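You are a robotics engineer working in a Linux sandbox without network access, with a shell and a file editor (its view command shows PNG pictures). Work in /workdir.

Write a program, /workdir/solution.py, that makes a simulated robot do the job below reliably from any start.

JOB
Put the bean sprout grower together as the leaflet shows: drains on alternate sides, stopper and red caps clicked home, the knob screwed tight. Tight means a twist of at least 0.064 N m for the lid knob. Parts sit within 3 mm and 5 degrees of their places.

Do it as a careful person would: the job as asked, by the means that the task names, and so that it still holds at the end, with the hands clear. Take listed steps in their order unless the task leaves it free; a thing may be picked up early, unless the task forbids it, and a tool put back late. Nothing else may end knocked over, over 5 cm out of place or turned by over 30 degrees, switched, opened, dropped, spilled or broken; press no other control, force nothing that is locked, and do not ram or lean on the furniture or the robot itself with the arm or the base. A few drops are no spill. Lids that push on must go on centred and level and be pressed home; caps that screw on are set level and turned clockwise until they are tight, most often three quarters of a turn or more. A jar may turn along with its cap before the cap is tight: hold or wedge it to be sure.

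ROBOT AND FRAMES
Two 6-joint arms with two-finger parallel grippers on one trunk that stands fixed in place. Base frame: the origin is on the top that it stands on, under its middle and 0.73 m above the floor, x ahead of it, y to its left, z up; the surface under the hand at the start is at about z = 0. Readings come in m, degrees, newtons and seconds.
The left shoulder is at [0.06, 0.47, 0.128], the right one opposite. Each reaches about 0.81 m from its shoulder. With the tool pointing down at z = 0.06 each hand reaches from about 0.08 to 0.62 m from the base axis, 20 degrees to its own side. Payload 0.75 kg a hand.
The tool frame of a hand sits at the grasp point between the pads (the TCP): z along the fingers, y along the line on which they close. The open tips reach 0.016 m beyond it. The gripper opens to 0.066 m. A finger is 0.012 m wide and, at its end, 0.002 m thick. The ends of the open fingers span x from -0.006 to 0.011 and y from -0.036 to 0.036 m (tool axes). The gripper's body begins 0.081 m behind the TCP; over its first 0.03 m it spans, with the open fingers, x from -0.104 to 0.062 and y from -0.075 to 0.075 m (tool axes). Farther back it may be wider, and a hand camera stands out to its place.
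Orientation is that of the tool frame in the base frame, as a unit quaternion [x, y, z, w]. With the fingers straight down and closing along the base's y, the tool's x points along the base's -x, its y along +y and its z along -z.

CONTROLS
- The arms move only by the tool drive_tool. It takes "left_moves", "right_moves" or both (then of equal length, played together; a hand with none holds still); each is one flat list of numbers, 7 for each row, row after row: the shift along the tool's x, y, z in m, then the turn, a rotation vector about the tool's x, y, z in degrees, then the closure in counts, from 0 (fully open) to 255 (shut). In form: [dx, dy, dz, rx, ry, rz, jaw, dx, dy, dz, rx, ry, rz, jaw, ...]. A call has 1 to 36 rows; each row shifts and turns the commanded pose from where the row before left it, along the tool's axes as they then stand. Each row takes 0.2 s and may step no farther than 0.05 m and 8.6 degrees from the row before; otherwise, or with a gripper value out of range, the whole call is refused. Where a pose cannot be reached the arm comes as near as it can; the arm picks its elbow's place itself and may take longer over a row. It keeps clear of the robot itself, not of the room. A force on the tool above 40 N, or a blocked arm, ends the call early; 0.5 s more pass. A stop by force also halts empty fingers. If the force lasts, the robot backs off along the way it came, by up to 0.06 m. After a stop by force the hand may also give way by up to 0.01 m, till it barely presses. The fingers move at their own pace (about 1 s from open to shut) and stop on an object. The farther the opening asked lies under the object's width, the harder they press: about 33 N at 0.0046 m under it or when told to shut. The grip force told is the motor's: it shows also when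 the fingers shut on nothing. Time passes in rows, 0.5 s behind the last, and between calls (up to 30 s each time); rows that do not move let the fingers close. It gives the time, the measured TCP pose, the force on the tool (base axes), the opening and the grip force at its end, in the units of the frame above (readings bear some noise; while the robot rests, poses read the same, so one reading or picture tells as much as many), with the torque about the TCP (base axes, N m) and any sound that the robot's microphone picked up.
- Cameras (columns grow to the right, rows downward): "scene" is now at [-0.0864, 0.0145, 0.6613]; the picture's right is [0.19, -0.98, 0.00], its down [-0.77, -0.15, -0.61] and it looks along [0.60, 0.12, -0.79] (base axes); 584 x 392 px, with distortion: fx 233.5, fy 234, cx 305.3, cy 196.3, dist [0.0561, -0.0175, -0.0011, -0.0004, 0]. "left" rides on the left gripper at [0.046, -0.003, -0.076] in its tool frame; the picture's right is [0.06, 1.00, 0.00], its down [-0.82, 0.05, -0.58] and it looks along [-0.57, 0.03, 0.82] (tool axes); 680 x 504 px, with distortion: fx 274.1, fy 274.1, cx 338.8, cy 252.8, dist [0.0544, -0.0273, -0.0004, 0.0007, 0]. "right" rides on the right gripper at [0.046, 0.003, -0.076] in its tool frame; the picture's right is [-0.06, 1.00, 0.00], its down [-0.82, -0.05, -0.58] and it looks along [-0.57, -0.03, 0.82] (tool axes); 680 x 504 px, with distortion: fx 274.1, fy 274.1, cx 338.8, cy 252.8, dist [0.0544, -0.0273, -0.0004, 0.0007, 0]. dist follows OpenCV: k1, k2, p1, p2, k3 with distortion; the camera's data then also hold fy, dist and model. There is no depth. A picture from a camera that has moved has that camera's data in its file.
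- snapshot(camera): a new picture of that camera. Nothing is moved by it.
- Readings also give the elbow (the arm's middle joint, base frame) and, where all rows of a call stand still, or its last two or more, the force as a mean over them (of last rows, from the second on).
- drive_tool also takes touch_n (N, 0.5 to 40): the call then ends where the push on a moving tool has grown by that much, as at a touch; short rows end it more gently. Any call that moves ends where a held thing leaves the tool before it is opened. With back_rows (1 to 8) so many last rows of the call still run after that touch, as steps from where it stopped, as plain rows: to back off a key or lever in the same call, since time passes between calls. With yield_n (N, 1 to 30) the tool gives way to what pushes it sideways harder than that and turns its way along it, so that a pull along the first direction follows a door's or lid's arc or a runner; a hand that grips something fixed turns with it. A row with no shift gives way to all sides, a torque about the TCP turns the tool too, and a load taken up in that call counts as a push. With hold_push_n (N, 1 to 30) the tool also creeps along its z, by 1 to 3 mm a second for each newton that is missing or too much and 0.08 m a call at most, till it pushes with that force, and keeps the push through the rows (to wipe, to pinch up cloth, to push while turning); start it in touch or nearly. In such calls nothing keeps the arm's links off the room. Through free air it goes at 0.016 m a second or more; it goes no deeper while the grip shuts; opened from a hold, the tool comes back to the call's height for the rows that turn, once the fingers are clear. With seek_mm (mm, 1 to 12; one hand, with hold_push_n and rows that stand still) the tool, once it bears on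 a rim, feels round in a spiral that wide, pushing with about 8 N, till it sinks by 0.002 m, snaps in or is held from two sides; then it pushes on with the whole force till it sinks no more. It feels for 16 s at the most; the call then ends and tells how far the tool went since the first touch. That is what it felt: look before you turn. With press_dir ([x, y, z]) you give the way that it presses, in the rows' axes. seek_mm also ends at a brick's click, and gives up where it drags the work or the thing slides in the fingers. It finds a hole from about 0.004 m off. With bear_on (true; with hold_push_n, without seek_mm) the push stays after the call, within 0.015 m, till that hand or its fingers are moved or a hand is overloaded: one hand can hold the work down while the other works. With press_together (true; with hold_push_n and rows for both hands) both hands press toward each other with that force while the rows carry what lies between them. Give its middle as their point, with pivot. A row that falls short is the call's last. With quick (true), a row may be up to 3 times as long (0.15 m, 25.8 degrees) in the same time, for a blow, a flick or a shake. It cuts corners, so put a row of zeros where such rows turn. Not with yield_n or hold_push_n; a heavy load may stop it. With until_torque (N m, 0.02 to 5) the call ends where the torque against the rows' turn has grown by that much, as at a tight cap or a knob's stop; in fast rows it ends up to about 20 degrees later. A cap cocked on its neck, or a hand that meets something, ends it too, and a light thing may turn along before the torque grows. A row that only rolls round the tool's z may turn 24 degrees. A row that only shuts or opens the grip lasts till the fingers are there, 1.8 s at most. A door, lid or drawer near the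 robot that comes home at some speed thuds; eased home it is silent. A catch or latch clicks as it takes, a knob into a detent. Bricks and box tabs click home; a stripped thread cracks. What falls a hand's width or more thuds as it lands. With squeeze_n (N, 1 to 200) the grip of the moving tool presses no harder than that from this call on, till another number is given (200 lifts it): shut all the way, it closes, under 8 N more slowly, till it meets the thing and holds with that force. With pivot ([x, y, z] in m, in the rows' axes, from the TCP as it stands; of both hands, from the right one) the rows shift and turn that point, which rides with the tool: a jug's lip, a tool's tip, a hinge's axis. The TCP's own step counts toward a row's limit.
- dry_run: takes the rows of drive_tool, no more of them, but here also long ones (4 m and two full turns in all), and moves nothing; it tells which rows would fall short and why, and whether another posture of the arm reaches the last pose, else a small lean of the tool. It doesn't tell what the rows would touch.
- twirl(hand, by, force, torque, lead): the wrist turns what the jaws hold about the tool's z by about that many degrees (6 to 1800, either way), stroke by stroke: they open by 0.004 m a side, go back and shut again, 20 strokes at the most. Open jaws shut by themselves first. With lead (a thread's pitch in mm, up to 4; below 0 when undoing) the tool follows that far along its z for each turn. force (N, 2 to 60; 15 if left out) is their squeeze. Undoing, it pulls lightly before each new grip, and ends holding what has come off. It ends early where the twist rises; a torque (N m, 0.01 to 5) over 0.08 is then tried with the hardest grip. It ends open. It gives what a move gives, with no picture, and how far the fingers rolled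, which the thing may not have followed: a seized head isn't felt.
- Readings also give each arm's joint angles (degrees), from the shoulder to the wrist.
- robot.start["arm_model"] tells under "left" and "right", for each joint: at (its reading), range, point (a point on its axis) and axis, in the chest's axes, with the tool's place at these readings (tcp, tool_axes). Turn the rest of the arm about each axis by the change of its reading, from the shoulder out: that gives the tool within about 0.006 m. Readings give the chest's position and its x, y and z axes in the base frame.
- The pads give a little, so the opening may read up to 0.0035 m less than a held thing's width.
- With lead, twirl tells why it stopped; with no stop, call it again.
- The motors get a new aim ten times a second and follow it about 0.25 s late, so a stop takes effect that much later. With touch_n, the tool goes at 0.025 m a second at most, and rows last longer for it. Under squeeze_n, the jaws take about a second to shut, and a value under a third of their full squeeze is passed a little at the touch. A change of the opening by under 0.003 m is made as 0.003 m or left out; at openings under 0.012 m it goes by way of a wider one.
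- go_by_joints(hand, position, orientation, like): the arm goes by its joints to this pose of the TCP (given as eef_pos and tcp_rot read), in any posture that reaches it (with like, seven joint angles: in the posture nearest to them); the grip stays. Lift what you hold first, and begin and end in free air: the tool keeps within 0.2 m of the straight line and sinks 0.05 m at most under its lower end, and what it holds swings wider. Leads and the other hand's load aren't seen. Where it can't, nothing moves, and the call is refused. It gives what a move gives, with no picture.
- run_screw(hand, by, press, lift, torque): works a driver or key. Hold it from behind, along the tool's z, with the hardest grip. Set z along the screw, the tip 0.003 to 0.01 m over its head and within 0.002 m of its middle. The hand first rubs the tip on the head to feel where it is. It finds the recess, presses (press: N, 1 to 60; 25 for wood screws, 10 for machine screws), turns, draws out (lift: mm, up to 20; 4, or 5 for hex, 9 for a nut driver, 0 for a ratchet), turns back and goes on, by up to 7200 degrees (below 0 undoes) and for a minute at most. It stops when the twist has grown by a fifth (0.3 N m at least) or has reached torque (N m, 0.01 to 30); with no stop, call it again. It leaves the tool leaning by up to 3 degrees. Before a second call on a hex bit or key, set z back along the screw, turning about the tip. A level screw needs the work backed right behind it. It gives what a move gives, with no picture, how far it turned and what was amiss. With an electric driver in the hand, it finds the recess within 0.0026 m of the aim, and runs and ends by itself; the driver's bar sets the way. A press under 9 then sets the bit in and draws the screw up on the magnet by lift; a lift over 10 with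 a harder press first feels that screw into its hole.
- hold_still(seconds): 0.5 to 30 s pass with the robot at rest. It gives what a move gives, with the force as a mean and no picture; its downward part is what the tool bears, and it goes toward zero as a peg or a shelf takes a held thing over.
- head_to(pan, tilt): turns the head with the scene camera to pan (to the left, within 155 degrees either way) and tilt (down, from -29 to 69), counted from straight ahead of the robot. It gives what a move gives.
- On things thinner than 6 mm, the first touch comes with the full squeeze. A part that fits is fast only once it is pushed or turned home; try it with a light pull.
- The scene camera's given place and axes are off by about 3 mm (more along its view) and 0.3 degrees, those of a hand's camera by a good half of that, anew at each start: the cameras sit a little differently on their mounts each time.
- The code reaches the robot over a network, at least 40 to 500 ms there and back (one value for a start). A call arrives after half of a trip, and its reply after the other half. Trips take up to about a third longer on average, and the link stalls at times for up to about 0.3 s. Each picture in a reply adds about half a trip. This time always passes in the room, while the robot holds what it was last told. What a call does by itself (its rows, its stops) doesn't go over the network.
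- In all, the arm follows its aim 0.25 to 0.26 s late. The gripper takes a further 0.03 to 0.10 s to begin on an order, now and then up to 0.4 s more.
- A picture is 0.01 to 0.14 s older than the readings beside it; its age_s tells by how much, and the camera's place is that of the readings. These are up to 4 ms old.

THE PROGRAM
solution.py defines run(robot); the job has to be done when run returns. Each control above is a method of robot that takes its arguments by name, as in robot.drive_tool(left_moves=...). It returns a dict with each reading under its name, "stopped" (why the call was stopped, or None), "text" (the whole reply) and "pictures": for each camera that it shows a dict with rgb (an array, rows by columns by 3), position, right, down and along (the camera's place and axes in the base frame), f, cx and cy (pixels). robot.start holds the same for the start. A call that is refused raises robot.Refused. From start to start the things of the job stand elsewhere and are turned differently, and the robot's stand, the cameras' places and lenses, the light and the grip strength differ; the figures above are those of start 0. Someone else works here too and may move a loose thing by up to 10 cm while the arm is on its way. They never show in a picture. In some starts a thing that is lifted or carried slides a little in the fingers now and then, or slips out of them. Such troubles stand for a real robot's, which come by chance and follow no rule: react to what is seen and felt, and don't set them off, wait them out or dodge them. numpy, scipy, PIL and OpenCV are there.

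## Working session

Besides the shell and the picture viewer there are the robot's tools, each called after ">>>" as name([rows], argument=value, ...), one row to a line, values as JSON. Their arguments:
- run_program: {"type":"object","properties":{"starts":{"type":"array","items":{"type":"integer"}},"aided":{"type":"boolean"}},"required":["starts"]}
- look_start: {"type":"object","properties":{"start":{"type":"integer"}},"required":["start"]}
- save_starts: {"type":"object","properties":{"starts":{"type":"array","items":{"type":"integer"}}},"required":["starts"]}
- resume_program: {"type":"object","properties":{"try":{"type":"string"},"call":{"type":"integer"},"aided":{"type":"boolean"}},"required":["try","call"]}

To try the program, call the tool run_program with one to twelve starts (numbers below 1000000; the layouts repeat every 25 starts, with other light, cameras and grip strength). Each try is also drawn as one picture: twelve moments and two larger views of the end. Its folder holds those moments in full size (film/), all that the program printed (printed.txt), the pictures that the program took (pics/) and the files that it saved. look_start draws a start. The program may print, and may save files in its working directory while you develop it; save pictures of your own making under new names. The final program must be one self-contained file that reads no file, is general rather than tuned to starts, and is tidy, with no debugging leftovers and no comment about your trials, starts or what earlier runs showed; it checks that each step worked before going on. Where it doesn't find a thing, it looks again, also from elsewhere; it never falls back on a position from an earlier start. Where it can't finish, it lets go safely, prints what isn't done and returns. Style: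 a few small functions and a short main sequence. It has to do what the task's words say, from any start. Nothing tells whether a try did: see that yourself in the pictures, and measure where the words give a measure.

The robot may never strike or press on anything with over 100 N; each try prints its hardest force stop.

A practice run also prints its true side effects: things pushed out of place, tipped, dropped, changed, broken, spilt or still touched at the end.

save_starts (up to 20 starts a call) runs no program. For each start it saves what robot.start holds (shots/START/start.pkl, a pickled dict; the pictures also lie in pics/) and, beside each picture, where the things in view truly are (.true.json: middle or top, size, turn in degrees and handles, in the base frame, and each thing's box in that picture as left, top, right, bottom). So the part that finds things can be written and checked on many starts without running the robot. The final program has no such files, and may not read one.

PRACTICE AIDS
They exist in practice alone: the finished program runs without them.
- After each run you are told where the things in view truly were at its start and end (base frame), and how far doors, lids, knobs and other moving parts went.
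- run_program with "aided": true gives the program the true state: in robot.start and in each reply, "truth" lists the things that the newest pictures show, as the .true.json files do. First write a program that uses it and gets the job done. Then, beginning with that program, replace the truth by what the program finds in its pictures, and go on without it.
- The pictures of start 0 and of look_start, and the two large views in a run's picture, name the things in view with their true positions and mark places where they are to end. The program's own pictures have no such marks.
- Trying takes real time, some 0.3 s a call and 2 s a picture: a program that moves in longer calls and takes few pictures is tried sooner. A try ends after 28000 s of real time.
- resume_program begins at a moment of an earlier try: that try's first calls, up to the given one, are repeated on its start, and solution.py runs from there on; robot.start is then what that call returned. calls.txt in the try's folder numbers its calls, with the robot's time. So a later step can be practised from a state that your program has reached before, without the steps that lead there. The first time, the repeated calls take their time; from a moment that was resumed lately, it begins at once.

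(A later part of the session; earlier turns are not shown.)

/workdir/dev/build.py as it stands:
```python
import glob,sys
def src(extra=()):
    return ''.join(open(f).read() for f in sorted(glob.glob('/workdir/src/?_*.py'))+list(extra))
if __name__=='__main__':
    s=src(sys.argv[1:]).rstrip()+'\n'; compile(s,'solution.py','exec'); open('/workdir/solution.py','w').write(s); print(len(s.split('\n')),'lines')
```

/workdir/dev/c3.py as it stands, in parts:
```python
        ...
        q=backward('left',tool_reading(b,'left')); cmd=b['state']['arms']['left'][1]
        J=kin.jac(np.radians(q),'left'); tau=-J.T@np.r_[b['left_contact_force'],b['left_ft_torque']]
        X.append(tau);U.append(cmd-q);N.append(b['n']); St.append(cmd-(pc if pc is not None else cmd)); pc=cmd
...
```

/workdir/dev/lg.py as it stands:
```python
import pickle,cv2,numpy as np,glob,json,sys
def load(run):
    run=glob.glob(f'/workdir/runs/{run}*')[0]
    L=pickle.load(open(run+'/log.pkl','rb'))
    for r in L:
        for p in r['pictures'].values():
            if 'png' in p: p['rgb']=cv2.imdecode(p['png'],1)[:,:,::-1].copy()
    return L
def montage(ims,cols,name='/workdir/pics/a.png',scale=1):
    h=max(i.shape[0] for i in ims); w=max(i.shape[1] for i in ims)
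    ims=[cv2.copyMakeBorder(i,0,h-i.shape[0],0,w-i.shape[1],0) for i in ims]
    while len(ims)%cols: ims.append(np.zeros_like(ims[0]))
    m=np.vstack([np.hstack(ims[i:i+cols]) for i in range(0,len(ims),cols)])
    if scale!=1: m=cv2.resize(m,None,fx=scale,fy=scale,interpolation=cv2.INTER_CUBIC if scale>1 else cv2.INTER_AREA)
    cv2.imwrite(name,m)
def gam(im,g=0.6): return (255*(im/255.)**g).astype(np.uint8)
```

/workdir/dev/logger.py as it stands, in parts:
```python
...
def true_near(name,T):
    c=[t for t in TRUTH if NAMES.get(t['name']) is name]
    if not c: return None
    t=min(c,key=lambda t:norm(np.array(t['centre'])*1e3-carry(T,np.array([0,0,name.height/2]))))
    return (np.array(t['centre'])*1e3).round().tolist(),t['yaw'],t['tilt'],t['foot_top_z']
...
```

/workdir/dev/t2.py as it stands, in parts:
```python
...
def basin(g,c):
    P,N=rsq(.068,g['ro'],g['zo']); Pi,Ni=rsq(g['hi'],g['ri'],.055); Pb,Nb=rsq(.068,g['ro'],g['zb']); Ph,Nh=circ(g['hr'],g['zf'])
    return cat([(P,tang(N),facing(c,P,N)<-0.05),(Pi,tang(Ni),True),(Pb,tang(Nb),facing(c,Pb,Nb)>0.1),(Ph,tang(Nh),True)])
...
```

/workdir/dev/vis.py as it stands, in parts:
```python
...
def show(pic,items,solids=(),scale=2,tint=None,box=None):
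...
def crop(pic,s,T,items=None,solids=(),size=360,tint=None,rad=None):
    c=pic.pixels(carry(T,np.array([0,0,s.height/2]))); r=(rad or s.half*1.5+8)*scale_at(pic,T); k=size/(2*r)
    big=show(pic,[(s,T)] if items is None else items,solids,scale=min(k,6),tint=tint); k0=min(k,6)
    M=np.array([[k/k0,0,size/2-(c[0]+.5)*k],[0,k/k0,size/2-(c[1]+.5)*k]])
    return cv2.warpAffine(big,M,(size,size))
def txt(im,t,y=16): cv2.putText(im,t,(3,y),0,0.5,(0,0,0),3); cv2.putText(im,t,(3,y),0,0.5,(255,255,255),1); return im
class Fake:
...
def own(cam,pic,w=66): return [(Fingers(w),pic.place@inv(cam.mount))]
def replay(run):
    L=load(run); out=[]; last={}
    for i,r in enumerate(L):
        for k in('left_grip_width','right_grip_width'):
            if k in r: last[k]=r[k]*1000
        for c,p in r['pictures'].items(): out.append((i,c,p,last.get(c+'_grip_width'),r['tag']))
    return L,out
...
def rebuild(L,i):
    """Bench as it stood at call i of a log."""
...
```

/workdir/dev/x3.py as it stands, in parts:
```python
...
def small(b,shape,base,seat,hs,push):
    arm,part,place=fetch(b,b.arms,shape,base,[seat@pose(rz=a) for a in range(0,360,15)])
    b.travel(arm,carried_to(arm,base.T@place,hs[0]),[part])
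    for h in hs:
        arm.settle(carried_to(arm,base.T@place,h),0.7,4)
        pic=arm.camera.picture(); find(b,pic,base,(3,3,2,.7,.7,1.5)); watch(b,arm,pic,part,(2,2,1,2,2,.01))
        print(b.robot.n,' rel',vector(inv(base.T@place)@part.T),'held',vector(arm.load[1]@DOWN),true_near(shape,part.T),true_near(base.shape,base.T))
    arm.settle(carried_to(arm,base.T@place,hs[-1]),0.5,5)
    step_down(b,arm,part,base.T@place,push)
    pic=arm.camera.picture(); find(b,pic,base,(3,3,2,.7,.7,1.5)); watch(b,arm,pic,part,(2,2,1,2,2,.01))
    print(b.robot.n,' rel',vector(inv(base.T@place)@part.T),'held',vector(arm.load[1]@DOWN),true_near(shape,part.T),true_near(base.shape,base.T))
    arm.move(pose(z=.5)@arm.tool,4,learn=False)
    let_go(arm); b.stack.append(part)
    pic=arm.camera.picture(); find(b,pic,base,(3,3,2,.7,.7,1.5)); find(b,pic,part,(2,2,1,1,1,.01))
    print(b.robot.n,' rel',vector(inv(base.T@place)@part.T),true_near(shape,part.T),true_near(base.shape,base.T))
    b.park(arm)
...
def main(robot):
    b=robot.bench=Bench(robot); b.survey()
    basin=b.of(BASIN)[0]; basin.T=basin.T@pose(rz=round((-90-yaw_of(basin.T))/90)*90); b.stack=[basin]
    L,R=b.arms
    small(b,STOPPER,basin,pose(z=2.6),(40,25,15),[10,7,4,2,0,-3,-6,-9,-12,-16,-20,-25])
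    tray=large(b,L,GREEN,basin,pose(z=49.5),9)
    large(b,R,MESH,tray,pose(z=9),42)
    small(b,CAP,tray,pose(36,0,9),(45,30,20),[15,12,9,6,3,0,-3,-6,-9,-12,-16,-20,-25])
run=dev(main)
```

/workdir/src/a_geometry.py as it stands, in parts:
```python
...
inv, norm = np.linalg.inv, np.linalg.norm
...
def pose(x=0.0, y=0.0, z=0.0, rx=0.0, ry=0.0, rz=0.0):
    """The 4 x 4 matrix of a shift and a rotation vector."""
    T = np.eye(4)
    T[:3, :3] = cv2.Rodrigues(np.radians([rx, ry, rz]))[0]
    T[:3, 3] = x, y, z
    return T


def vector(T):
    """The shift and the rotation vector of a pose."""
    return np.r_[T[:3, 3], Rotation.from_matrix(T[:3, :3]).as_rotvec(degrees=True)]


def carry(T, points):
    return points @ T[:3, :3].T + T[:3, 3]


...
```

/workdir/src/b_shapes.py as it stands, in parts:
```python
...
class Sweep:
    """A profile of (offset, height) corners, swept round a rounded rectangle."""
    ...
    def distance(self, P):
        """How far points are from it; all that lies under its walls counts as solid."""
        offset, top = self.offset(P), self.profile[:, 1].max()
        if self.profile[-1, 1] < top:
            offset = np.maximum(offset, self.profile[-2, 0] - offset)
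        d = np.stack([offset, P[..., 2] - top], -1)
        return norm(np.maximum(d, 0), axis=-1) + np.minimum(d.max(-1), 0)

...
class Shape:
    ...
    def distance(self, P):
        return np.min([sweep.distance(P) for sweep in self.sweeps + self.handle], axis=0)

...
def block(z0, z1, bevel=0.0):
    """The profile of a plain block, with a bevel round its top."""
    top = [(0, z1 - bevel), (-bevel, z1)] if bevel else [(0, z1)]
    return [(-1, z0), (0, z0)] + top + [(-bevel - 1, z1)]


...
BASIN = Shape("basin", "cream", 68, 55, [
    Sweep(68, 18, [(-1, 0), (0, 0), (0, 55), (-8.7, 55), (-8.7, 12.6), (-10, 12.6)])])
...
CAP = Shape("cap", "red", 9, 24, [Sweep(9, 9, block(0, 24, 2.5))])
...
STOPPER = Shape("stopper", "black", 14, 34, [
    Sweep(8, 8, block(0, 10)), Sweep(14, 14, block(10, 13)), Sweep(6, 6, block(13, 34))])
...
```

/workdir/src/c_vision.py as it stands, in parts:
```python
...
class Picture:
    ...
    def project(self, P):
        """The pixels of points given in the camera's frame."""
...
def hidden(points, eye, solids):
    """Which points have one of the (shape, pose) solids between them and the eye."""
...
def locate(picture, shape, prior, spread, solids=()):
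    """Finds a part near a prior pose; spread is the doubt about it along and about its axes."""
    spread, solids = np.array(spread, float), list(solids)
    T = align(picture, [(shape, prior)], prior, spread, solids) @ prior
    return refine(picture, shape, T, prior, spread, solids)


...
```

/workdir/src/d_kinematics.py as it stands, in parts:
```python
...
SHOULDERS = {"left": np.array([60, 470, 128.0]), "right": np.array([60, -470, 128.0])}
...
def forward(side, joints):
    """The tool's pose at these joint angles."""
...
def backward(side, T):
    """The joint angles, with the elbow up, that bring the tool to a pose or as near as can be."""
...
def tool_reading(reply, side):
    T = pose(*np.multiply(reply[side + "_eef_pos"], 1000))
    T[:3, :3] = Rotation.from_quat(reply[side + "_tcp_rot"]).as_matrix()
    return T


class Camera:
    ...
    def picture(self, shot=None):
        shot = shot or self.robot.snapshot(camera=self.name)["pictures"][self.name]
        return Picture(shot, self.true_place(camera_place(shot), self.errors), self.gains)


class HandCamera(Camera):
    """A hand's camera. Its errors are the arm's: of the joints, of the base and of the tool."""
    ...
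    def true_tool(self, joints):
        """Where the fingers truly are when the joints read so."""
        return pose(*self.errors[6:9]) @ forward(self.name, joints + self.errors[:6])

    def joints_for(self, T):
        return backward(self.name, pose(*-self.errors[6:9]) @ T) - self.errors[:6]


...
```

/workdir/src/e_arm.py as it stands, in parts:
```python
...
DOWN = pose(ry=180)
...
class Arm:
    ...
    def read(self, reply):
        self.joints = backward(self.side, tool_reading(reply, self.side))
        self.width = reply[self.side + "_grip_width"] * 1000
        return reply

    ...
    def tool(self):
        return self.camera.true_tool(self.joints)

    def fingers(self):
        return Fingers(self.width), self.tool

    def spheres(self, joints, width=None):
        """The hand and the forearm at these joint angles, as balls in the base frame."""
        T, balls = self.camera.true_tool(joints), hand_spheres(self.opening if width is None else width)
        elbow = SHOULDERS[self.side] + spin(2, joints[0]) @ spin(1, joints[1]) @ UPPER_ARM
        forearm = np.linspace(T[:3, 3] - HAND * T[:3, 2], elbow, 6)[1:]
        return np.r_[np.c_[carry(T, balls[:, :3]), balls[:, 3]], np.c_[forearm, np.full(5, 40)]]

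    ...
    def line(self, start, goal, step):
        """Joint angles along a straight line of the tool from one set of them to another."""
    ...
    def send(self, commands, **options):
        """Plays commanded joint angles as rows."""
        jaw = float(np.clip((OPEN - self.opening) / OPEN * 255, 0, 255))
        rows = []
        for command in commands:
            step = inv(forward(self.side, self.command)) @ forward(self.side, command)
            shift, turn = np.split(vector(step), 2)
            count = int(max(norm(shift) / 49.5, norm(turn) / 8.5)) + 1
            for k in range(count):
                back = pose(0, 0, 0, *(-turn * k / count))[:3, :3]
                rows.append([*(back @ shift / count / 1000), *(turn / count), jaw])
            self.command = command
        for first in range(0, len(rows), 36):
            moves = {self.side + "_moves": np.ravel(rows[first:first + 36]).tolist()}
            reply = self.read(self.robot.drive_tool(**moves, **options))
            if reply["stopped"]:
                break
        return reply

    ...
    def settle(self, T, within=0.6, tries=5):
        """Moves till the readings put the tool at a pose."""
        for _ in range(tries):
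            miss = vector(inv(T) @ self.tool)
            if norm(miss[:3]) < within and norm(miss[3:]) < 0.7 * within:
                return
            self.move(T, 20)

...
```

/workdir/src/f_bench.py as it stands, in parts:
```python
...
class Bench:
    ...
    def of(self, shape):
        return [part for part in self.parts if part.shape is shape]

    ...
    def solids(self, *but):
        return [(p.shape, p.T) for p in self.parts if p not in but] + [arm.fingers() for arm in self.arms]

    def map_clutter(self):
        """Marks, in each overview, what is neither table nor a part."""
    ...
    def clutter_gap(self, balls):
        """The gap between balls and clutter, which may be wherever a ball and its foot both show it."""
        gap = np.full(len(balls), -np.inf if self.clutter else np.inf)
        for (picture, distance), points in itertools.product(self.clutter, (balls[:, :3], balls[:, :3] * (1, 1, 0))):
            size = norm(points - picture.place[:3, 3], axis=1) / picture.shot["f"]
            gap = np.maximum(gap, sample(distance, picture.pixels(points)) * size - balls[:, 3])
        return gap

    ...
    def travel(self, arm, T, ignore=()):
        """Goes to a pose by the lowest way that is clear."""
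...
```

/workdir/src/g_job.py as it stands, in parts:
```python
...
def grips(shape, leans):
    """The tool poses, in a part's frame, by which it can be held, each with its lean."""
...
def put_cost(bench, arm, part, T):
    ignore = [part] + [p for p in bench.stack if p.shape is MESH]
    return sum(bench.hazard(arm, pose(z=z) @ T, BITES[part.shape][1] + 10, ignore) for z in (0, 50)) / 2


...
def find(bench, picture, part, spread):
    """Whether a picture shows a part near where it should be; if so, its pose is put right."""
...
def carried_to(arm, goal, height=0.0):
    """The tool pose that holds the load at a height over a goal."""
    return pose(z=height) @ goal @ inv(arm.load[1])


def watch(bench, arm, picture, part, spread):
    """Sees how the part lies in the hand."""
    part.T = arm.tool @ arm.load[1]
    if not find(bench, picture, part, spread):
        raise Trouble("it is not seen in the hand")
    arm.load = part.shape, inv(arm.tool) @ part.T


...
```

```bash
cd /workdir/dev; cat > v9.py <<'E'
from vis import *
L=load('010'); b=rebuild(L,24)
part=b.of(STOPPER)[0]; basin=b.of(BASIN)[0]; b.stack=[basin]
arm=b.left
for lean in (0,10,30):
    g=grips(STOPPER,[lean])[0][0]
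    print(lean,np.round([put_cost(b,arm,part,basin.T@pose(z=2.6,rz=a)@g) for a in range(0,360,30)],1))
g=grips(STOPPER,[0])[0][0]; T=basin.T@pose(z=2.6)@g; balls=arm.spheres(arm.camera.joints_for(T),22)
print(np.c_[balls,b.clutter_gap(balls),BASIN.distance(carry(inv(basin.T),balls[:,:3]))-balls[:,3]])
for i in range(23,len(L)):
    r=L[i]
    if r['call']=='drive_tool':
        j=backward('left',tool_reading(r,'left')); st=L[i]['state']['arms']['left']
        print(i,[len(v)//7 for v in r['kw'].values()],j,'cmd-j',st[1]-j)
print(st[2])
E
python3 v9.py
```

```text
0 [   0.     0.     0.     0.     0.     0.     0.  1000.     0.1    0.     0.     0. ]
10 [   0.    0.    0.    0.    0.    0.    0. 1000.    0.    0.    0.    0.]
30 [1000.  1000.  1000.   500.7    0.     0.     0.     1.7    0.1    0.     0.     0. ]
[[247.99   7.21  25.6    6.   186.68  42.3 ]
 [245.13   8.12  39.6   10.   182.99  35.3 ]
 [241.31   9.32  63.6   17.   166.91  25.19]
 [238.45  10.23  91.6   26.   151.71  26.98]
 [268.97   0.58  25.6    6.   201.32  42.3 ]
 [271.83  -0.32  39.6   10.   195.86  35.3 ]
 [275.64  -1.53  63.6   17.   188.41  25.19]
 [278.5   -2.43  91.6   26.   177.46  26.98]
 [210.3   10.73 137.6   33.   120.29  50.37]
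 [301.84 -18.19 137.6   33.   155.28  50.37]
 [256.07  -3.73 137.6   33.   161.82  65.3 ]
 [272.34  47.76 125.6   17.   188.31  54.5 ]
 [241.3  -50.45 153.6   36.   160.11  62.69]
 [230.76 -83.83 153.6   36.   164.6   65.02]
 [257.87   1.99 190.6   45.   151.56 103.  ]
 [257.87   1.99 245.6   50.   146.56 149.61]
 [234.4   52.81 254.75  40.   147.42 160.56]
 [210.92 103.63 273.91  40.   147.5  180.16]
 [187.45 154.44 293.06  40.   148.9  210.94]
 [163.97 205.26 312.21  40.   172.28 250.64]
 [140.5  256.08 331.37  40.   119.21 296.11]]
23 [23] [-32.35 -22.17  99.99   4.19  99.02  10.3 ] cmd-j [-0.55 -0.5   0.6   0.27 -0.58 -0.77]
24 [11] [-41.4   37.77  68.72 -22.52  55.29  57.22] cmd-j [ 0.02  0.34 -0.7  -0.11 -0.92  0.36]
26 [2] [-41.42  38.76  71.14 -23.44  52.24  59.4 ] cmd-j [ 0.18  0.37 -0.1  -0.22 -0.57  0.23]
27 [4] [-41.13  40.6   72.42 -24.58  49.35  61.23] cmd-j [-0.03  0.41  0.04 -0.38 -0.66  0.56]
28 [2] [-41.02  40.92  71.91 -25.02  49.73  61.79] cmd-j [-0.13  0.1  -0.35 -0.03 -0.66  0.14]
29 [2] [-41.23  40.92  71.88 -24.21  49.7   60.72] cmd-j [ 0.04 -1.27  0.46 -0.35 -0.98  0.54]
30 [2] [-41.2   40.88  72.08 -25.07  49.59  61.95] cmd-j [ 0.03 -1.31  0.29  0.07 -0.95 -0.04]
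31 [1] [-41.2   40.85  72.09 -25.06  49.6   61.93] cmd-j [ 0.04 -1.27  0.27  0.06 -0.96 -0.02]
32 [4] [-41.23  39.12  70.2  -23.23  53.23  58.78] cmd-j [ 0.07 -1.69 -0.43 -0.23 -0.42  0.38]
[[-0.01 -1.16 -0.4  -0.08 -0.85 -0.27]
 [ 0.    0.37  0.36  0.12 -0.46  0.13]]
```

```bash
cd /workdir; cat > dev/ed.py <<'E'
def sub(f,a,b):
    f=f if '/' in f else __import__('glob').glob(f'/workdir/src/{f}_*.py')[0]
    s=open(f).read(); assert s.count(a)==1,(f,s.count(a),a); open(f,'w').write(s.replace(a,b))
E
cd dev; python3 - <<'E'
from ed import sub
sub('f','''key=lambda fit: -fit.score * fit.count))
''','''key=lambda fit: -fit.score * fit.count))
        self.map_clutter()
''')
sub('g','STOPPER: (25, 12)','STOPPER: (27.5, 13)')
sub('b','Sweep(6, 6, block(13, 34))','Sweep(6.5, 6.5, block(13, 34, 1.5))')
E
python3 build.py logger.py x3.py
```

```text
1120 lines
```

>>> run_program(starts=[4], aided=true)

```text
start 4: the program ran to its end; ended at 97 s after 38 calls; force stops 0; side effects: gr bung is still touched; picture: runs/011_start4/film.png
truly, at the start (base frame, m): drip basin middle [0.257, 0.0, 0.028], turned -108.0 degrees; sprouting tray middle [0.187, 0.179, 0.022], turned -90.0 degrees; seed mesh middle [0.27, -0.165, 0.012], turned -94.0 degrees; sprouting tray middle [0.255, 0.33, 0.022], turned -85.0 degrees; seed mesh middle [0.312, -0.321, 0.012], turned -109.0 degrees; sprouting tray middle [0.428, 0.169, 0.022], turned -87.0 degrees; seed mesh middle [0.42, -0.16, 0.012], turned -84.0 degrees; watering tray middle [0.42, 0.341, 0.022], turned -88.0 degrees; grower lid middle [0.494, -0.341, 0.018], turned -59.0 degrees; basin stopper middle [0.461, 0.04, 0.017], turned -87.0 degrees; siphon cap middle [0.33, 0.142, 0.012], turned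 -114.0 degrees; siphon cap middle [0.376, 0.021, 0.012], turned -68.0 degrees; siphon cap middle [0.388, -0.041, 0.012], turned -85.0 degrees; siphon cap middle [0.464, -0.059, 0.012], turned -75.0 degrees; lid knob middle [0.465, -0.011, 0.013], turned -101.0 degrees; sprout grower leaflet middle [0.657, 0.026, 0.133], turned -88.0 degrees
truly, at the end (base frame, m): drip basin middle [0.257, 0.0, 0.028], turned -108.0 degrees; sprouting tray middle [0.187, 0.179, 0.022], turned -90.0 degrees; seed mesh middle [0.27, -0.165, 0.012], turned -94.0 degrees; sprouting tray middle [0.255, 0.33, 0.022], turned -85.0 degrees; seed mesh middle [0.312, -0.321, 0.012], turned -109.0 degrees; sprouting tray middle [0.428, 0.169, 0.022], turned -87.0 degrees; seed mesh middle [0.42, -0.16, 0.012], turned -84.0 degrees; watering tray middle [0.42, 0.341, 0.022], turned -88.0 degrees; grower lid middle [0.494, -0.341, 0.018], turned -59.0 degrees; basin stopper middle [0.257, 0.003, 0.06], turned 166.0 degrees; siphon cap middle [0.33, 0.142, 0.012], turned -114.0 degrees; siphon cap middle [0.376, 0.021, 0.012], turned -68.0 degrees; siphon cap middle [0.388, -0.041, 0.012], turned -85.0 degrees; siphon cap middle [0.464, -0.059, 0.012], turned -75.0 degrees; lid knob middle [0.465, -0.011, 0.013], turned -101.0 degrees; rinsing jug middle [0.351, -0.51, 0.06], turned -90.0 degrees
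plan 2.0 left [464.48  40.14   0.     0.     0.    -0.  ] grip 105.00000000000001 10.00000000000005 place 0.0
  find stopper [-1.67  3.11 -0.17 -0.01 -0.06  0.  ] share 0.59 count 36 score 0.23
  at grip [-0.78  1.92  5.25 -0.22 -0.26  0.12]
  closed 10.6 [-1.23  2.94  3.94 -0.28 -0.51  0.13]
  lifted 10.6
  find basin [-1.58 -0.25 -1.03  0.75  0.08  0.12] share 0.83 count 60 score 0.51
  find stopper [-0.  0.  0.  0.  0. -0.] share 0.00 count 0 score 0.00
Traceback (most recent call last):
  File "solution.py", line 1068, in run
    try: main(spy)
         ~~~~^^^^^
  File "solution.py", line 1115, in main
    small(b,STOPPER,basin,pose(z=2.6),(40,25,15),[10,7,4,2,0,-3,-6,-9,-12,-16,-20,-25])
    ~~~~~^^^^^^^^^^^^^^^^^^^^^^^^^^^^^^^^^^^^^^^^^^^^^^^^^^^^^^^^^^^^^^^^^^^^^^^^^^^^^^
  File "solution.py", line 1082, in small
    pic=arm.camera.picture(); find(b,pic,base,(3,3,2,.7,.7,1.5)); watch(b,arm,pic,part,(2,2,1,2,2,.01))
                                                                  ~~~~~^^^^^^^^^^^^^^^^^^^^^^^^^^^^^^^^
  File "solution.py", line 1031, in watch
    raise Trouble("it is not seen in the hand")
<run_path>.Trouble: it is not seen in the hand
```

```bash
cd /workdir/dev; cat > v6.py <<'E'
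from vis import *
L,out=replay('011')
ims=[]
for i,c,p,w,tag in out[-2:]:
    cam=HandCamera(Fake(L[0]),c); cam.errors=L[-1]['state']['errors'][c]; pic=cam.picture(p)
    ims.append(p['rgb'][:,:,::-1].copy())
ims.append(cv2.resize(gam(ims[-1][120:288,227:453]),(680,504),interpolation=cv2.INTER_CUBIC))
montage(ims,3)
for i in range(23,len(L)):
    r=L[i]
    if r['call']=='drive_tool':
        j=backward('left',tool_reading(r,'left')); st=L[i]['state']['arms']['left']
        print(i,[len(v)//7 for v in r['kw'].values()],j,'cmd-j',st[1]-j,r['left_contact_force'])
print(st[2])
E
python3 v6.py
```

```text
23 [23] [-32.31 -22.18 100.52   4.34  98.86  10.6 ] cmd-j [-0.64 -0.65  0.66  0.22 -0.68 -1.05] [1.6, -0.8, -0.5]
24 [22] [ -47.48   47.06   46.64   -0.27   76.09 -154.18] cmd-j [ 0.04  0.37 -1.01 -0.06  0.07 -0.31] [-10.4, 12.3, -2.1]
26 [2] [ -47.46   47.1    50.76   -0.53   72.37 -153.58] cmd-j [ 0.07 -1.46  0.57  0.06 -0.99 -0.05] [10.3, -11.6, 0.1]
27 [3] [ -47.44   47.69   54.01   -0.75   68.14 -153.14] cmd-j [ 0.1   0.33  0.03  0.18 -0.61 -0.1 ] [1.1, -1.8, 3.2]
28 [2] [ -47.46   47.95   53.61   -0.64   68.31 -153.1 ] cmd-j [ 0.16  0.09 -0.52  0.32 -0.14 -0.15] [1.8, -2.4, 0.8]
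29 [2] [ -47.45   48.07   52.96   -0.66   68.95 -153.1 ] cmd-j [ 0.2  -1.46  0.08  0.34 -0.73 -0.15] [9.7, -11.1, -1.1]
30 [2] [ -47.46   48.12   53.72   -0.66   68.14 -153.09] cmd-j [ 0.25 -1.61  0.14  0.34 -0.51 -0.16] [12.0, -13.6, -1.1]
31 [1] [ -47.54   47.99   53.7    -0.57   68.53 -153.2 ] cmd-j [ 0.33 -1.48  0.16  0.25 -0.9  -0.05] [-1.3, 1.2, -0.1]
32 [3] [ -47.47   46.94   50.66   -0.46   72.98 -153.77] cmd-j [ 0.26 -1.65 -0.45  0.32 -0.27 -0.31] [0.1, -0.8, -4.8]
33 [18] [-66.15  37.83  63.95  -3.6   81.49 -64.59] cmd-j [ 0.25  0.54 -0.02  0.07 -0.75  0.38] [0.3, -0.8, 3.4]
34 [2] [-66.15  38.12  63.91  -3.54  81.36 -64.14] cmd-j [ 0.41  0.35 -0.64  0.01 -0.62  0.07] [-3.4, 8.8, -0.1]
35 [2] [-66.15  38.14  63.87  -3.54  81.37 -64.14] cmd-j [ 0.49  0.33 -0.71 -0.04 -0.25  0.07] [1.0, -1.2, 0.4]
36 [2] [-66.06  38.15  63.87  -3.54  81.37 -64.05] cmd-j [ 0.48  0.31 -0.79 -0.07 -0.22 -0.02] [-1.0, 1.5, 0.4]
37 [2] [-66.02  38.16  63.82  -3.53  81.4  -64.01] cmd-j [ 0.49  0.3  -0.84 -0.11 -0.21 -0.06] [-4.3, 8.1, -2.4]
[[ 0.07 -1.44 -0.58  0.01 -0.75 -0.41]
 [ 0.36  0.33  0.24  0.3  -0.3   0.04]]
```

View /workdir/pics/a.png

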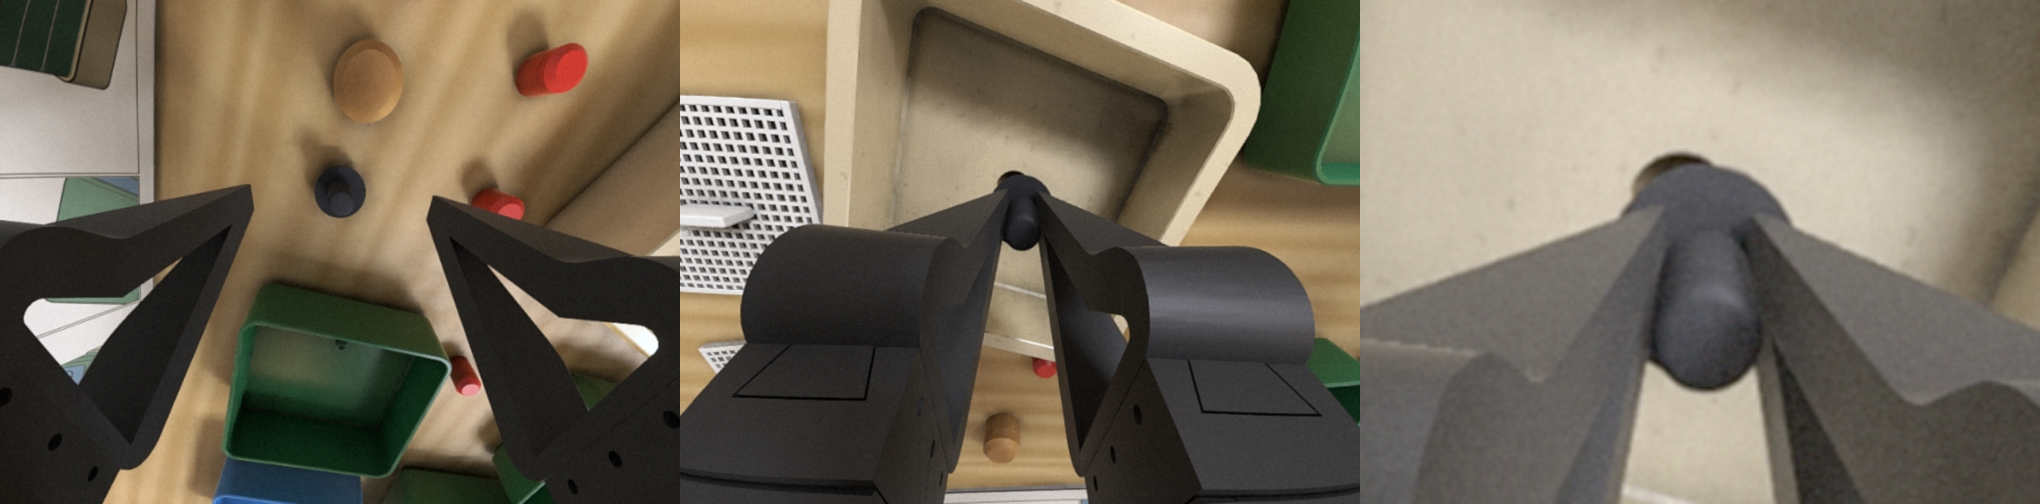

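```bash
cd /workdir/dev; cat > c6.py <<'E'
from vis import *
import pickle
def moves(run):
    L=pickle.load(open(glob.glob(f'/workdir/runs/{run}*')[0]+'/log.pkl','rb')); out=[]
    last={s:(backward(s,tool_reading(L[0],s)),None) for s in('left','right')}
    for r in L[1:]:
        if r['call']!='drive_tool' or 'state' not in r: continue
        for s in('left','right'):
            if s+'_moves' in r['kw']:
                j=backward(s,tool_reading(r,s)); cmd=r['state']['arms'][s][1]
                if last[s][1] is not None: out.append((s,len(r['kw'][s+'_moves'])//7,last[s][0],last[s][1],j,cmd,r['n']))
                last[s]=(j,cmd)
    return out
if __name__=='__main__':
  M=[m for run in sys.argv[1:] for m in moves(run)]
  W=600;H=330; ims=[]
  for k in range(6):
    im=np.full((H,W,3),255,np.uint8); f=lambda x,y:(int(W/2+np.arcsinh(x*2)*55),int(H/2-y*75))
    for y in(-2,-1,0,1,2): cv2.line(im,f(-99,y),f(99,y),(200,200,200))
    for x in(-10,-1,0,1,10): cv2.line(im,f(x,-3),f(x,3),(200,200,200))
    for s,n,j0,c0,j,c,_ in M:
        reach=norm(forward(s,j)[:2,3]-SHOULDERS[s][:2]); t=np.clip((reach-250)/350,0,1)
        cv2.circle(im,f(j[k]-j0[k],c[k]-j[k]),3,(int(255*(1-t)),0,int(255*t)),-1 if s=='left' else 1)
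    ims.append(txt(im,f'joint {k}: lead vs moved'))
  montage(ims,3)
E
python3 c6.py 008 009 010 011
```

```text
(no output)
```

View /workdir/pics/a.png

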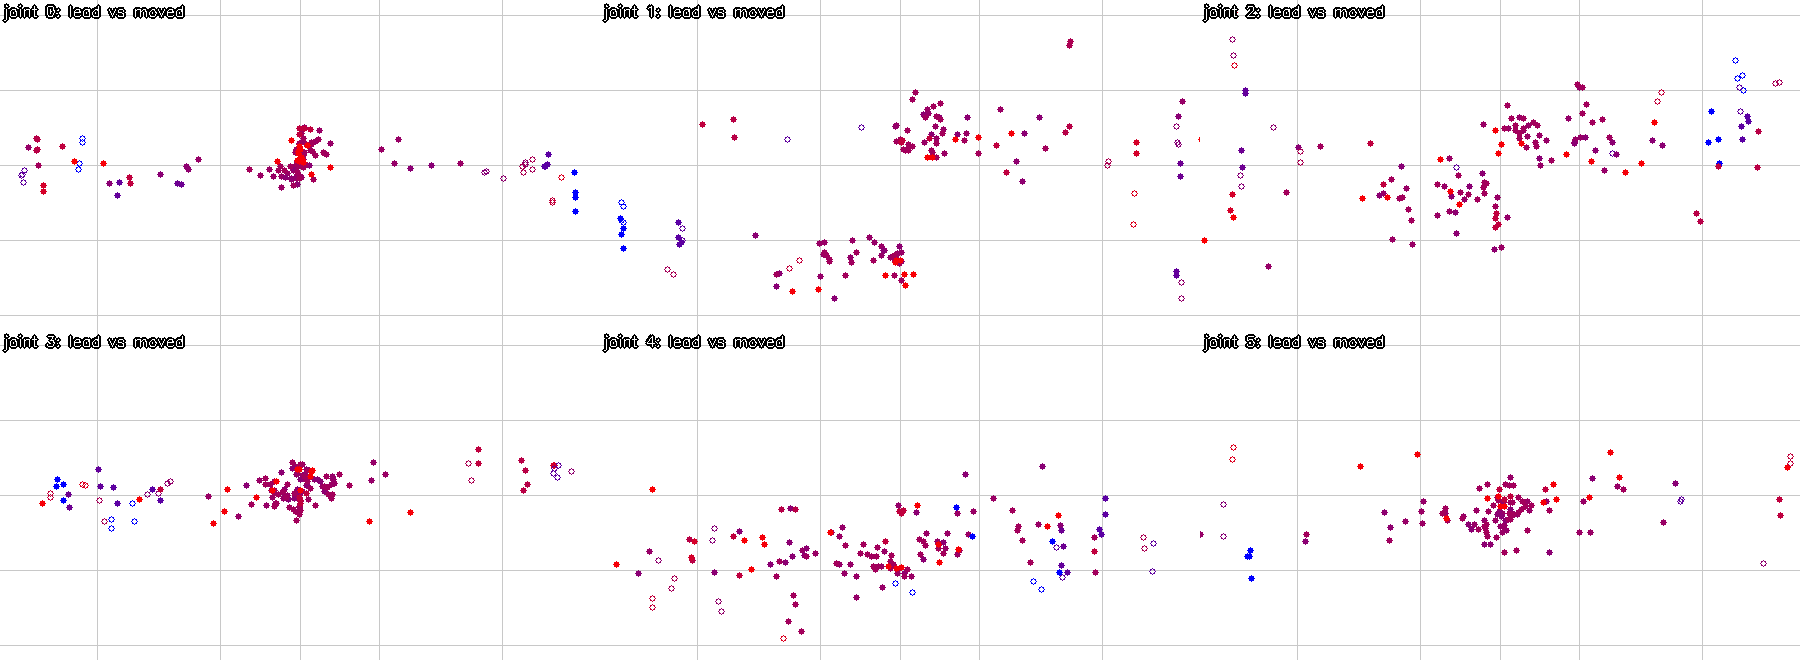

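```bash
cd /workdir/dev; python3 - <<'E'
from ed import sub
sub('b','''        depth, y = 19 - P[..., 2], abs(P[..., 1]) - self.width / 2
        body = (depth > 100) & (abs(P[..., 0] + 20) < 83) & (abs(P[..., 1]) < 75)
        return body | ((depth > 0) & (depth < 100) & (abs(P[..., 0] - 2) < np.minimum(10 + 0.3 * depth, 32))
                       & (y > -1) & (y < 4 + 0.4 * depth))''','''        depth, y = 17 - P[..., 2], abs(P[..., 1]) - self.width / 2
        body = (depth > 98) & (abs(P[..., 0] + 20) < 83) & (abs(P[..., 1]) < 75)
        return body | ((depth > 0) & (depth < 100) & (abs(P[..., 0]) < np.minimum(7 + 0.3 * depth, 26))
                       & (y > 0) & (y < 3.5 + 0.45 * depth))''')
E
cat > v10.py <<'E'
from vis import *
ims=[]
for run,idx in(('011',-1),('011',-2),('009',13)):
    L,out=replay(run); i,c,p,w,tag=out[idx]
    cam=HandCamera(Fake(L[0]),c); pic=cam.picture(p)
    g=np.mgrid[-1.3:1.3:.01,-1:1:.01].reshape(2,-1).T; P=np.c_[g,np.ones(len(g))]*150
    h=hidden(carry(pic.place,P),pic.place[:3,3],own(cam,pic,w)); uv=pic.project(P)
    im=gam(p['rgb'][:,:,::-1].copy())
    for u in uv[h]: cv2.circle(im,tuple(np.int32(u).tolist()),0,(0,255,0))
    ims.append(im)
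montage(ims,3)
E
python3 v10.py
```

```text
(no output)
```

View /workdir/pics/a.png

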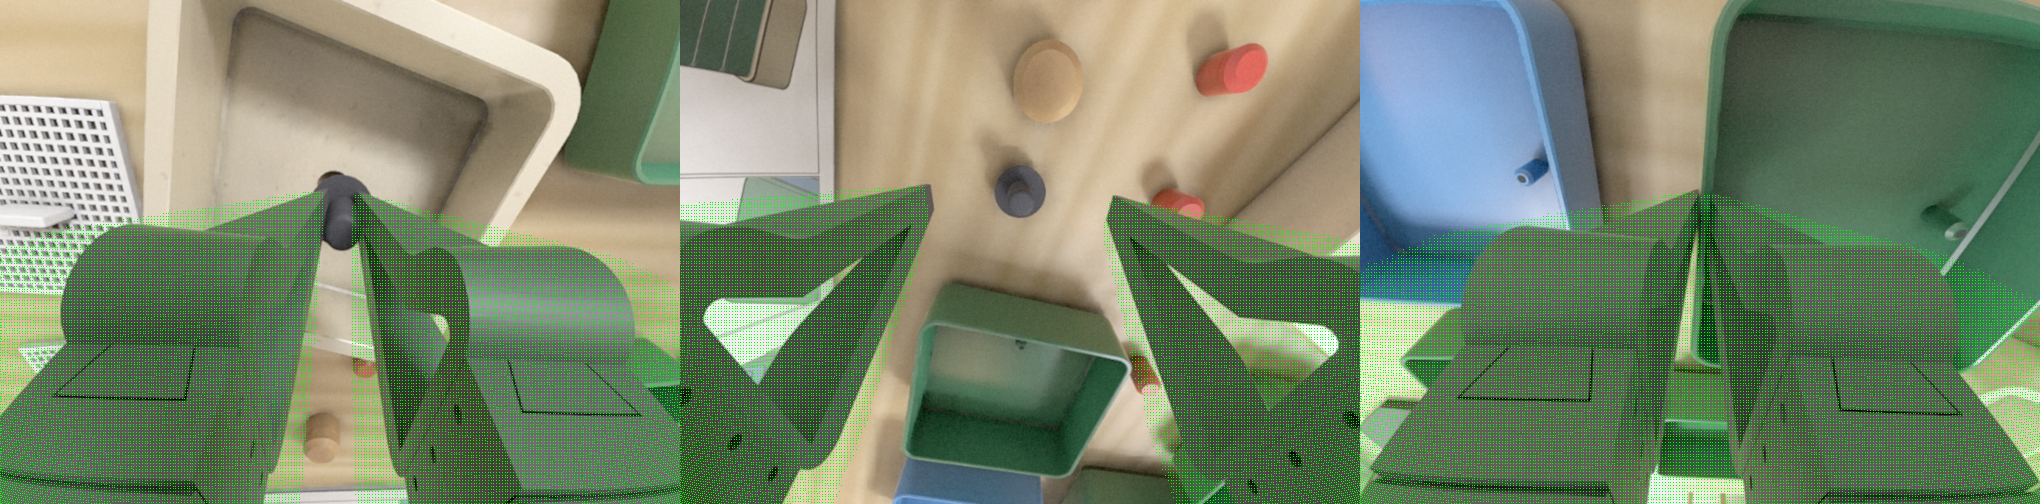

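```bash
cd /workdir/dev; python3 - <<'E'
from ed import sub
sub('b','''(y > 0) & (y < 3.5 + 0.45 * depth))''','''(y > 0.08 * depth) & (y < 3.5 + 0.45 * depth))''')
sub('b','count = min(int(self.radius), 4 if length else 8)','count = min(int(self.radius), 4) if length else min(int(2 * self.radius), 14)')
sub('c','20 if shape.round else 60','30 if shape.round else 60')
sub('g','STOPPER: (27.5, 13)','STOPPER: (27.5, 12.5)')
E
cat > v11.py <<'E'
from vis import *
L,out=replay('011'); i,c,p,w,tag=out[-1]; b=rebuild(L,i); arm=b.left; pic=arm.camera.picture(p)
part=b.of(STOPPER)[0]; T0=rebuild(L,31); held=inv(T0.left.camera.true_tool(L[32]['state']['arms']['left'][0]))
held=inv(T0.left.camera.true_tool(backward('left',tool_reading(L[31],'left'))))@part.T
part.T=arm.tool@held; print(vector(held@DOWN))
f=locate(pic,STOPPER,part.T,(2,2,1,2,2,.01),[arm.fingers()]); print(vector(inv(part.T)@f.T),f.share,f.count,np.sqrt(np.diag(f.cov)))
basin=b.of(BASIN)[0]; g=locate(pic,BASIN,basin.T,(3,3,2,.7,.7,1.5),[arm.fingers()]); print(vector(inv(g.T)@f.T),np.sqrt(np.diag(g.cov)))
montage([crop(pic,STOPPER,f.T,solids=[arm.fingers()],size=500),show(pic,[(BASIN,g.T)],[arm.fingers()],1)],2)
E
python3 v11.py; python3 build.py logger.py x3.py
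```

```text
[ -3.28  -3.08  31.16  -8.44  -6.95 104.58]
[-2.83  0.3  -0.18 -0.07 -2.1   0.  ] 0.7872340425531915 37 [0.29 0.22 0.84 0.94 0.58 0.01]
[-1.58 -0.12 41.95 -0.89 -1.97 -0.36] [0.07 0.09 0.1  0.1  0.27 0.09]
1120 lines
```

View /workdir/pics/a.png

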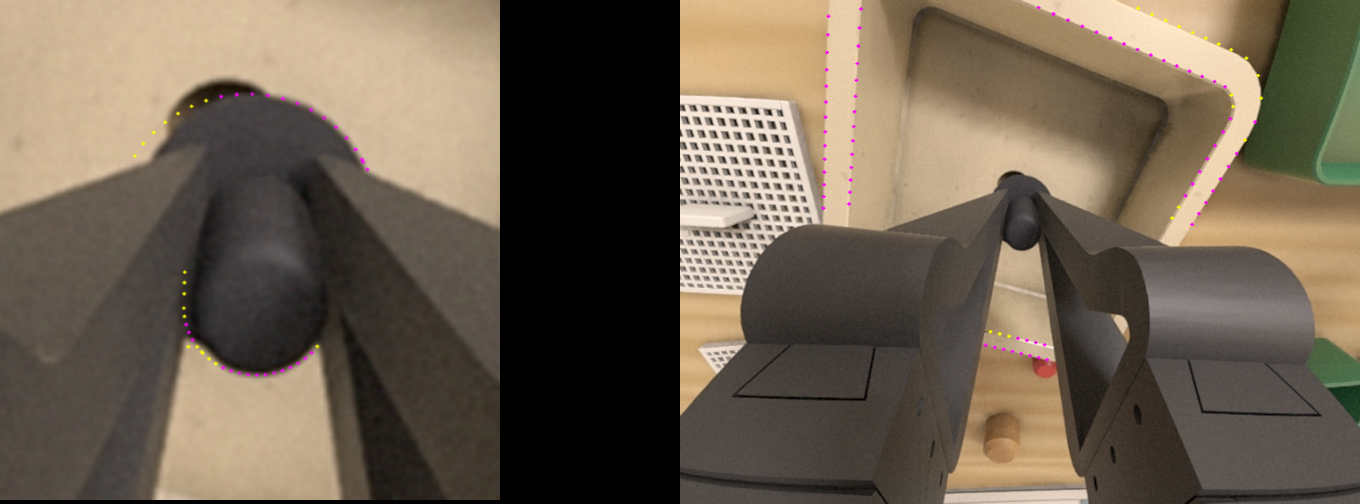

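```bash
cd /workdir/dev; python3 - <<'E'
s=open('x3.py').read()
a=s.index('    b.travel(arm,carried_to(arm,base.T@place,hs[0])'); b=s.index("    arm.settle(carried_to(arm,base.T@place,hs[-1]),0.5,5)")
s=s[:a]+'''    b.travel(arm,carried_to(arm,base.T@place,hs[0]),[part])
    for h in hs:
        if h!=hs[0]: arm.settle(carried_to(arm,base.T@place,h),1,3)
        pic=arm.camera.picture(); find(b,pic,base,(3,3,2,.7,.7,1.5))
        if h==hs[0] or shape is CAP: watch(b,arm,pic,part,(2,2,1,2,2,.01))
        part.T=arm.tool@arm.load[1]
        print(b.robot.n,' rel',vector(inv(base.T@place)@part.T),'held',vector(arm.load[1]@DOWN),true_near(shape,part.T),true_near(base.shape,base.T))
'''+s[b:]
s=s.replace('(40,25,15)','(60,30,15)').replace('(45,30,20)','(60,40,20)')
s=s.replace("watch(b,arm,pic,part,(2,2,1,2,2,.01))\n    print","part.T=arm.tool@arm.load[1]; find(b,pic,part,(2,2,2,2,2,.01))\n    print")
open('x3.py','w').write(s)
E
python3 build.py logger.py x3.py
```

```text
1122 lines
```

>>> run_program(starts=[4], aided=true)

```text
start 4: the program ran to its end; ended at 79 s after 25 calls; force stops 0; side effects: none; picture: runs/012_start4/film.png
truly, at the start (base frame, m): drip basin middle [0.257, 0.0, 0.028], turned -108.0 degrees; sprouting tray middle [0.187, 0.179, 0.022], turned -90.0 degrees; seed mesh middle [0.27, -0.165, 0.012], turned -94.0 degrees; sprouting tray middle [0.255, 0.33, 0.022], turned -85.0 degrees; seed mesh middle [0.312, -0.321, 0.012], turned -109.0 degrees; sprouting tray middle [0.428, 0.169, 0.022], turned -87.0 degrees; seed mesh middle [0.42, -0.16, 0.012], turned -84.0 degrees; watering tray middle [0.42, 0.341, 0.022], turned -88.0 degrees; grower lid middle [0.494, -0.341, 0.018], turned -59.0 degrees;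 basin stopper middle [0.461, 0.04, 0.017], turned -87.0 degrees; siphon cap middle [0.33, 0.142, 0.012], turned -114.0 degrees; siphon cap middle [0.376, 0.021, 0.012], turned -68.0 degrees; siphon cap middle [0.388, -0.041, 0.012], turned -85.0 degrees; siphon cap middle [0.464, -0.059, 0.012], turned -75.0 degrees; lid knob middle [0.465, -0.011, 0.013], turned -101.0 degrees; sprout grower leaflet middle [0.657, 0.026, 0.133], turned -88.0 degrees
truly, at the end (base frame, m): drip basin middle [0.257, 0.0, 0.028], turned -108.0 degrees; sprouting tray middle [0.187, 0.179, 0.022], turned -90.0 degrees; seed mesh middle [0.27, -0.165, 0.012], turned -94.0 degrees; sprouting tray middle [0.255, 0.33, 0.022], turned -85.0 degrees; seed mesh middle [0.312, -0.321, 0.012], turned -109.0 degrees; sprouting tray middle [0.436, 0.14, 0.022], turned -86.0 degrees; seed mesh middle [0.42, -0.16, 0.012], turned -84.0 degrees; watering tray middle [0.42, 0.341, 0.022], turned -88.0 degrees; grower lid middle [0.494, -0.341, 0.018], turned -59.0 degrees; basin stopper middle [0.461, 0.04, 0.017], turned -87.0 degrees; siphon cap middle [0.33, 0.142, 0.012], turned -114.0 degrees; siphon cap middle [0.376, 0.021, 0.012], turned -68.0 degrees; siphon cap middle [0.388, -0.041, 0.012], turned -85.0 degrees; siphon cap middle [0.464, -0.059, 0.012], turned -75.0 degrees; lid knob middle [0.465, -0.011, 0.013], turned -101.0 degrees; sprout grower leaflet middle [0.657, 0.026, 0.133], turned -88.0 degrees
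plan 2.0 left [463.75  42.3    0.     0.     0.     0.  ] grip 105.00000000000001 10.00000000000005 place 0.0
  find stopper [ 7.85 -5.5  -0.29  0.01  0.05  0.  ] share 0.26 count 27 score 0.04
Traceback (most recent call last):
  File "solution.py", line 1068, in run
    try: main(spy)
         ~~~~^^^^^
  File "solution.py", line 1117, in main
    small(b,STOPPER,basin,pose(z=2.6),(60,30,15),[10,7,4,2,0,-3,-6,-9,-12,-16,-20,-25])
    ~~~~~^^^^^^^^^^^^^^^^^^^^^^^^^^^^^^^^^^^^^^^^^^^^^^^^^^^^^^^^^^^^^^^^^^^^^^^^^^^^^^
  File "solution.py", line 1078, in small
    arm,part,place=fetch(b,b.arms,shape,base,[seat@pose(rz=a) for a in range(0,360,15)])
                   ~~~~~^^^^^^^^^^^^^^^^^^^^^^^^^^^^^^^^^^^^^^^^^^^^^^^^^^^^^^^^^^^^^^^^
  File "solution.py", line 1014, in fetch
    if look_at(bench, arm, part, grip):
       ~~~~~~~^^^^^^^^^^^^^^^^^^^^^^^^
  File "solution.py", line 984, in look_at
    raise Trouble("not there")
<run_path>.Trouble: not there
```

```bash
cd /workdir/dev; cat > v6.py <<'E'
from vis import *
L,out=replay('012')
for r in L:
    t=[x for x in r.get('truth',[]) if x['name']=='sprouting tray' and x['centre'][0]>.4]
    print(r['n'],r['call'],list(r['kw'])[:1],r.get('time_s'),[x['centre'] for x in t])
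i,c,p,w,tag=out[-1]; b=rebuild(L,i); arm=b.left; pic=arm.camera.picture(p); part=b.of(STOPPER)[0]
f=locate(pic,STOPPER,part.T,(4,4,.7,.3,.3,.01),b.solids(part))
montage([p['rgb'][:,:,::-1].copy(),crop(pic,STOPPER,part.T,size=504,rad=40),crop(pic,STOPPER,f.T,size=504,rad=40,tint=('black',))],3)
E
python3 v6.py
```

```text
0 start [] 0.0 [[0.428, 0.169, 0.022]]
1 head_to ['pan'] 1.3 [[0.428, 0.169, 0.022]]
2 drive_tool ['left_moves'] 4.1 [[0.428, 0.169, 0.022]]
3 drive_tool ['right_moves'] 6.9 [[0.428, 0.169, 0.022]]
4 snapshot ['camera'] None [[0.428, 0.169, 0.022]]
5 drive_tool ['left_moves'] 13.2 [[0.428, 0.169, 0.022]]
6 snapshot ['camera'] None [[0.428, 0.169, 0.022]]
7 drive_tool ['left_moves'] 22.7 [[0.428, 0.169, 0.022]]
8 drive_tool ['left_moves'] 25.7 [[0.428, 0.169, 0.022]]
9 snapshot ['camera'] None [[0.428, 0.169, 0.022]]
10 drive_tool ['left_moves'] 31.2 [[0.428, 0.169, 0.022]]
11 snapshot ['camera'] None [[0.428, 0.169, 0.022]]
12 drive_tool ['left_moves'] 35.6 [[0.428, 0.169, 0.022]]
13 snapshot ['camera'] None [[0.428, 0.169, 0.022]]
14 drive_tool ['left_moves'] 39.8 [[0.428, 0.169, 0.022]]
15 drive_tool ['right_moves'] 44.6 [[0.428, 0.169, 0.022]]
16 snapshot ['camera'] None [[0.428, 0.169, 0.022]]
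17 drive_tool ['right_moves'] 50.8 [[0.428, 0.169, 0.022]]
18 snapshot ['camera'] None [[0.428, 0.169, 0.022]]
19 drive_tool ['right_moves'] 58.2 [[0.428, 0.169, 0.022]]
20 snapshot ['camera'] None [[0.428, 0.169, 0.022]]
21 drive_tool ['right_moves'] 62.3 [[0.428, 0.169, 0.022]]
22 snapshot ['camera'] None [[0.428, 0.169, 0.022]]
23 drive_tool ['right_moves'] 69.9 [[0.428, 0.169, 0.022]]
24 drive_tool ['left_moves'] 78.7 [[0.436, 0.14, 0.022]]
25 snapshot ['camera'] None [[0.436, 0.14, 0.022]]
```

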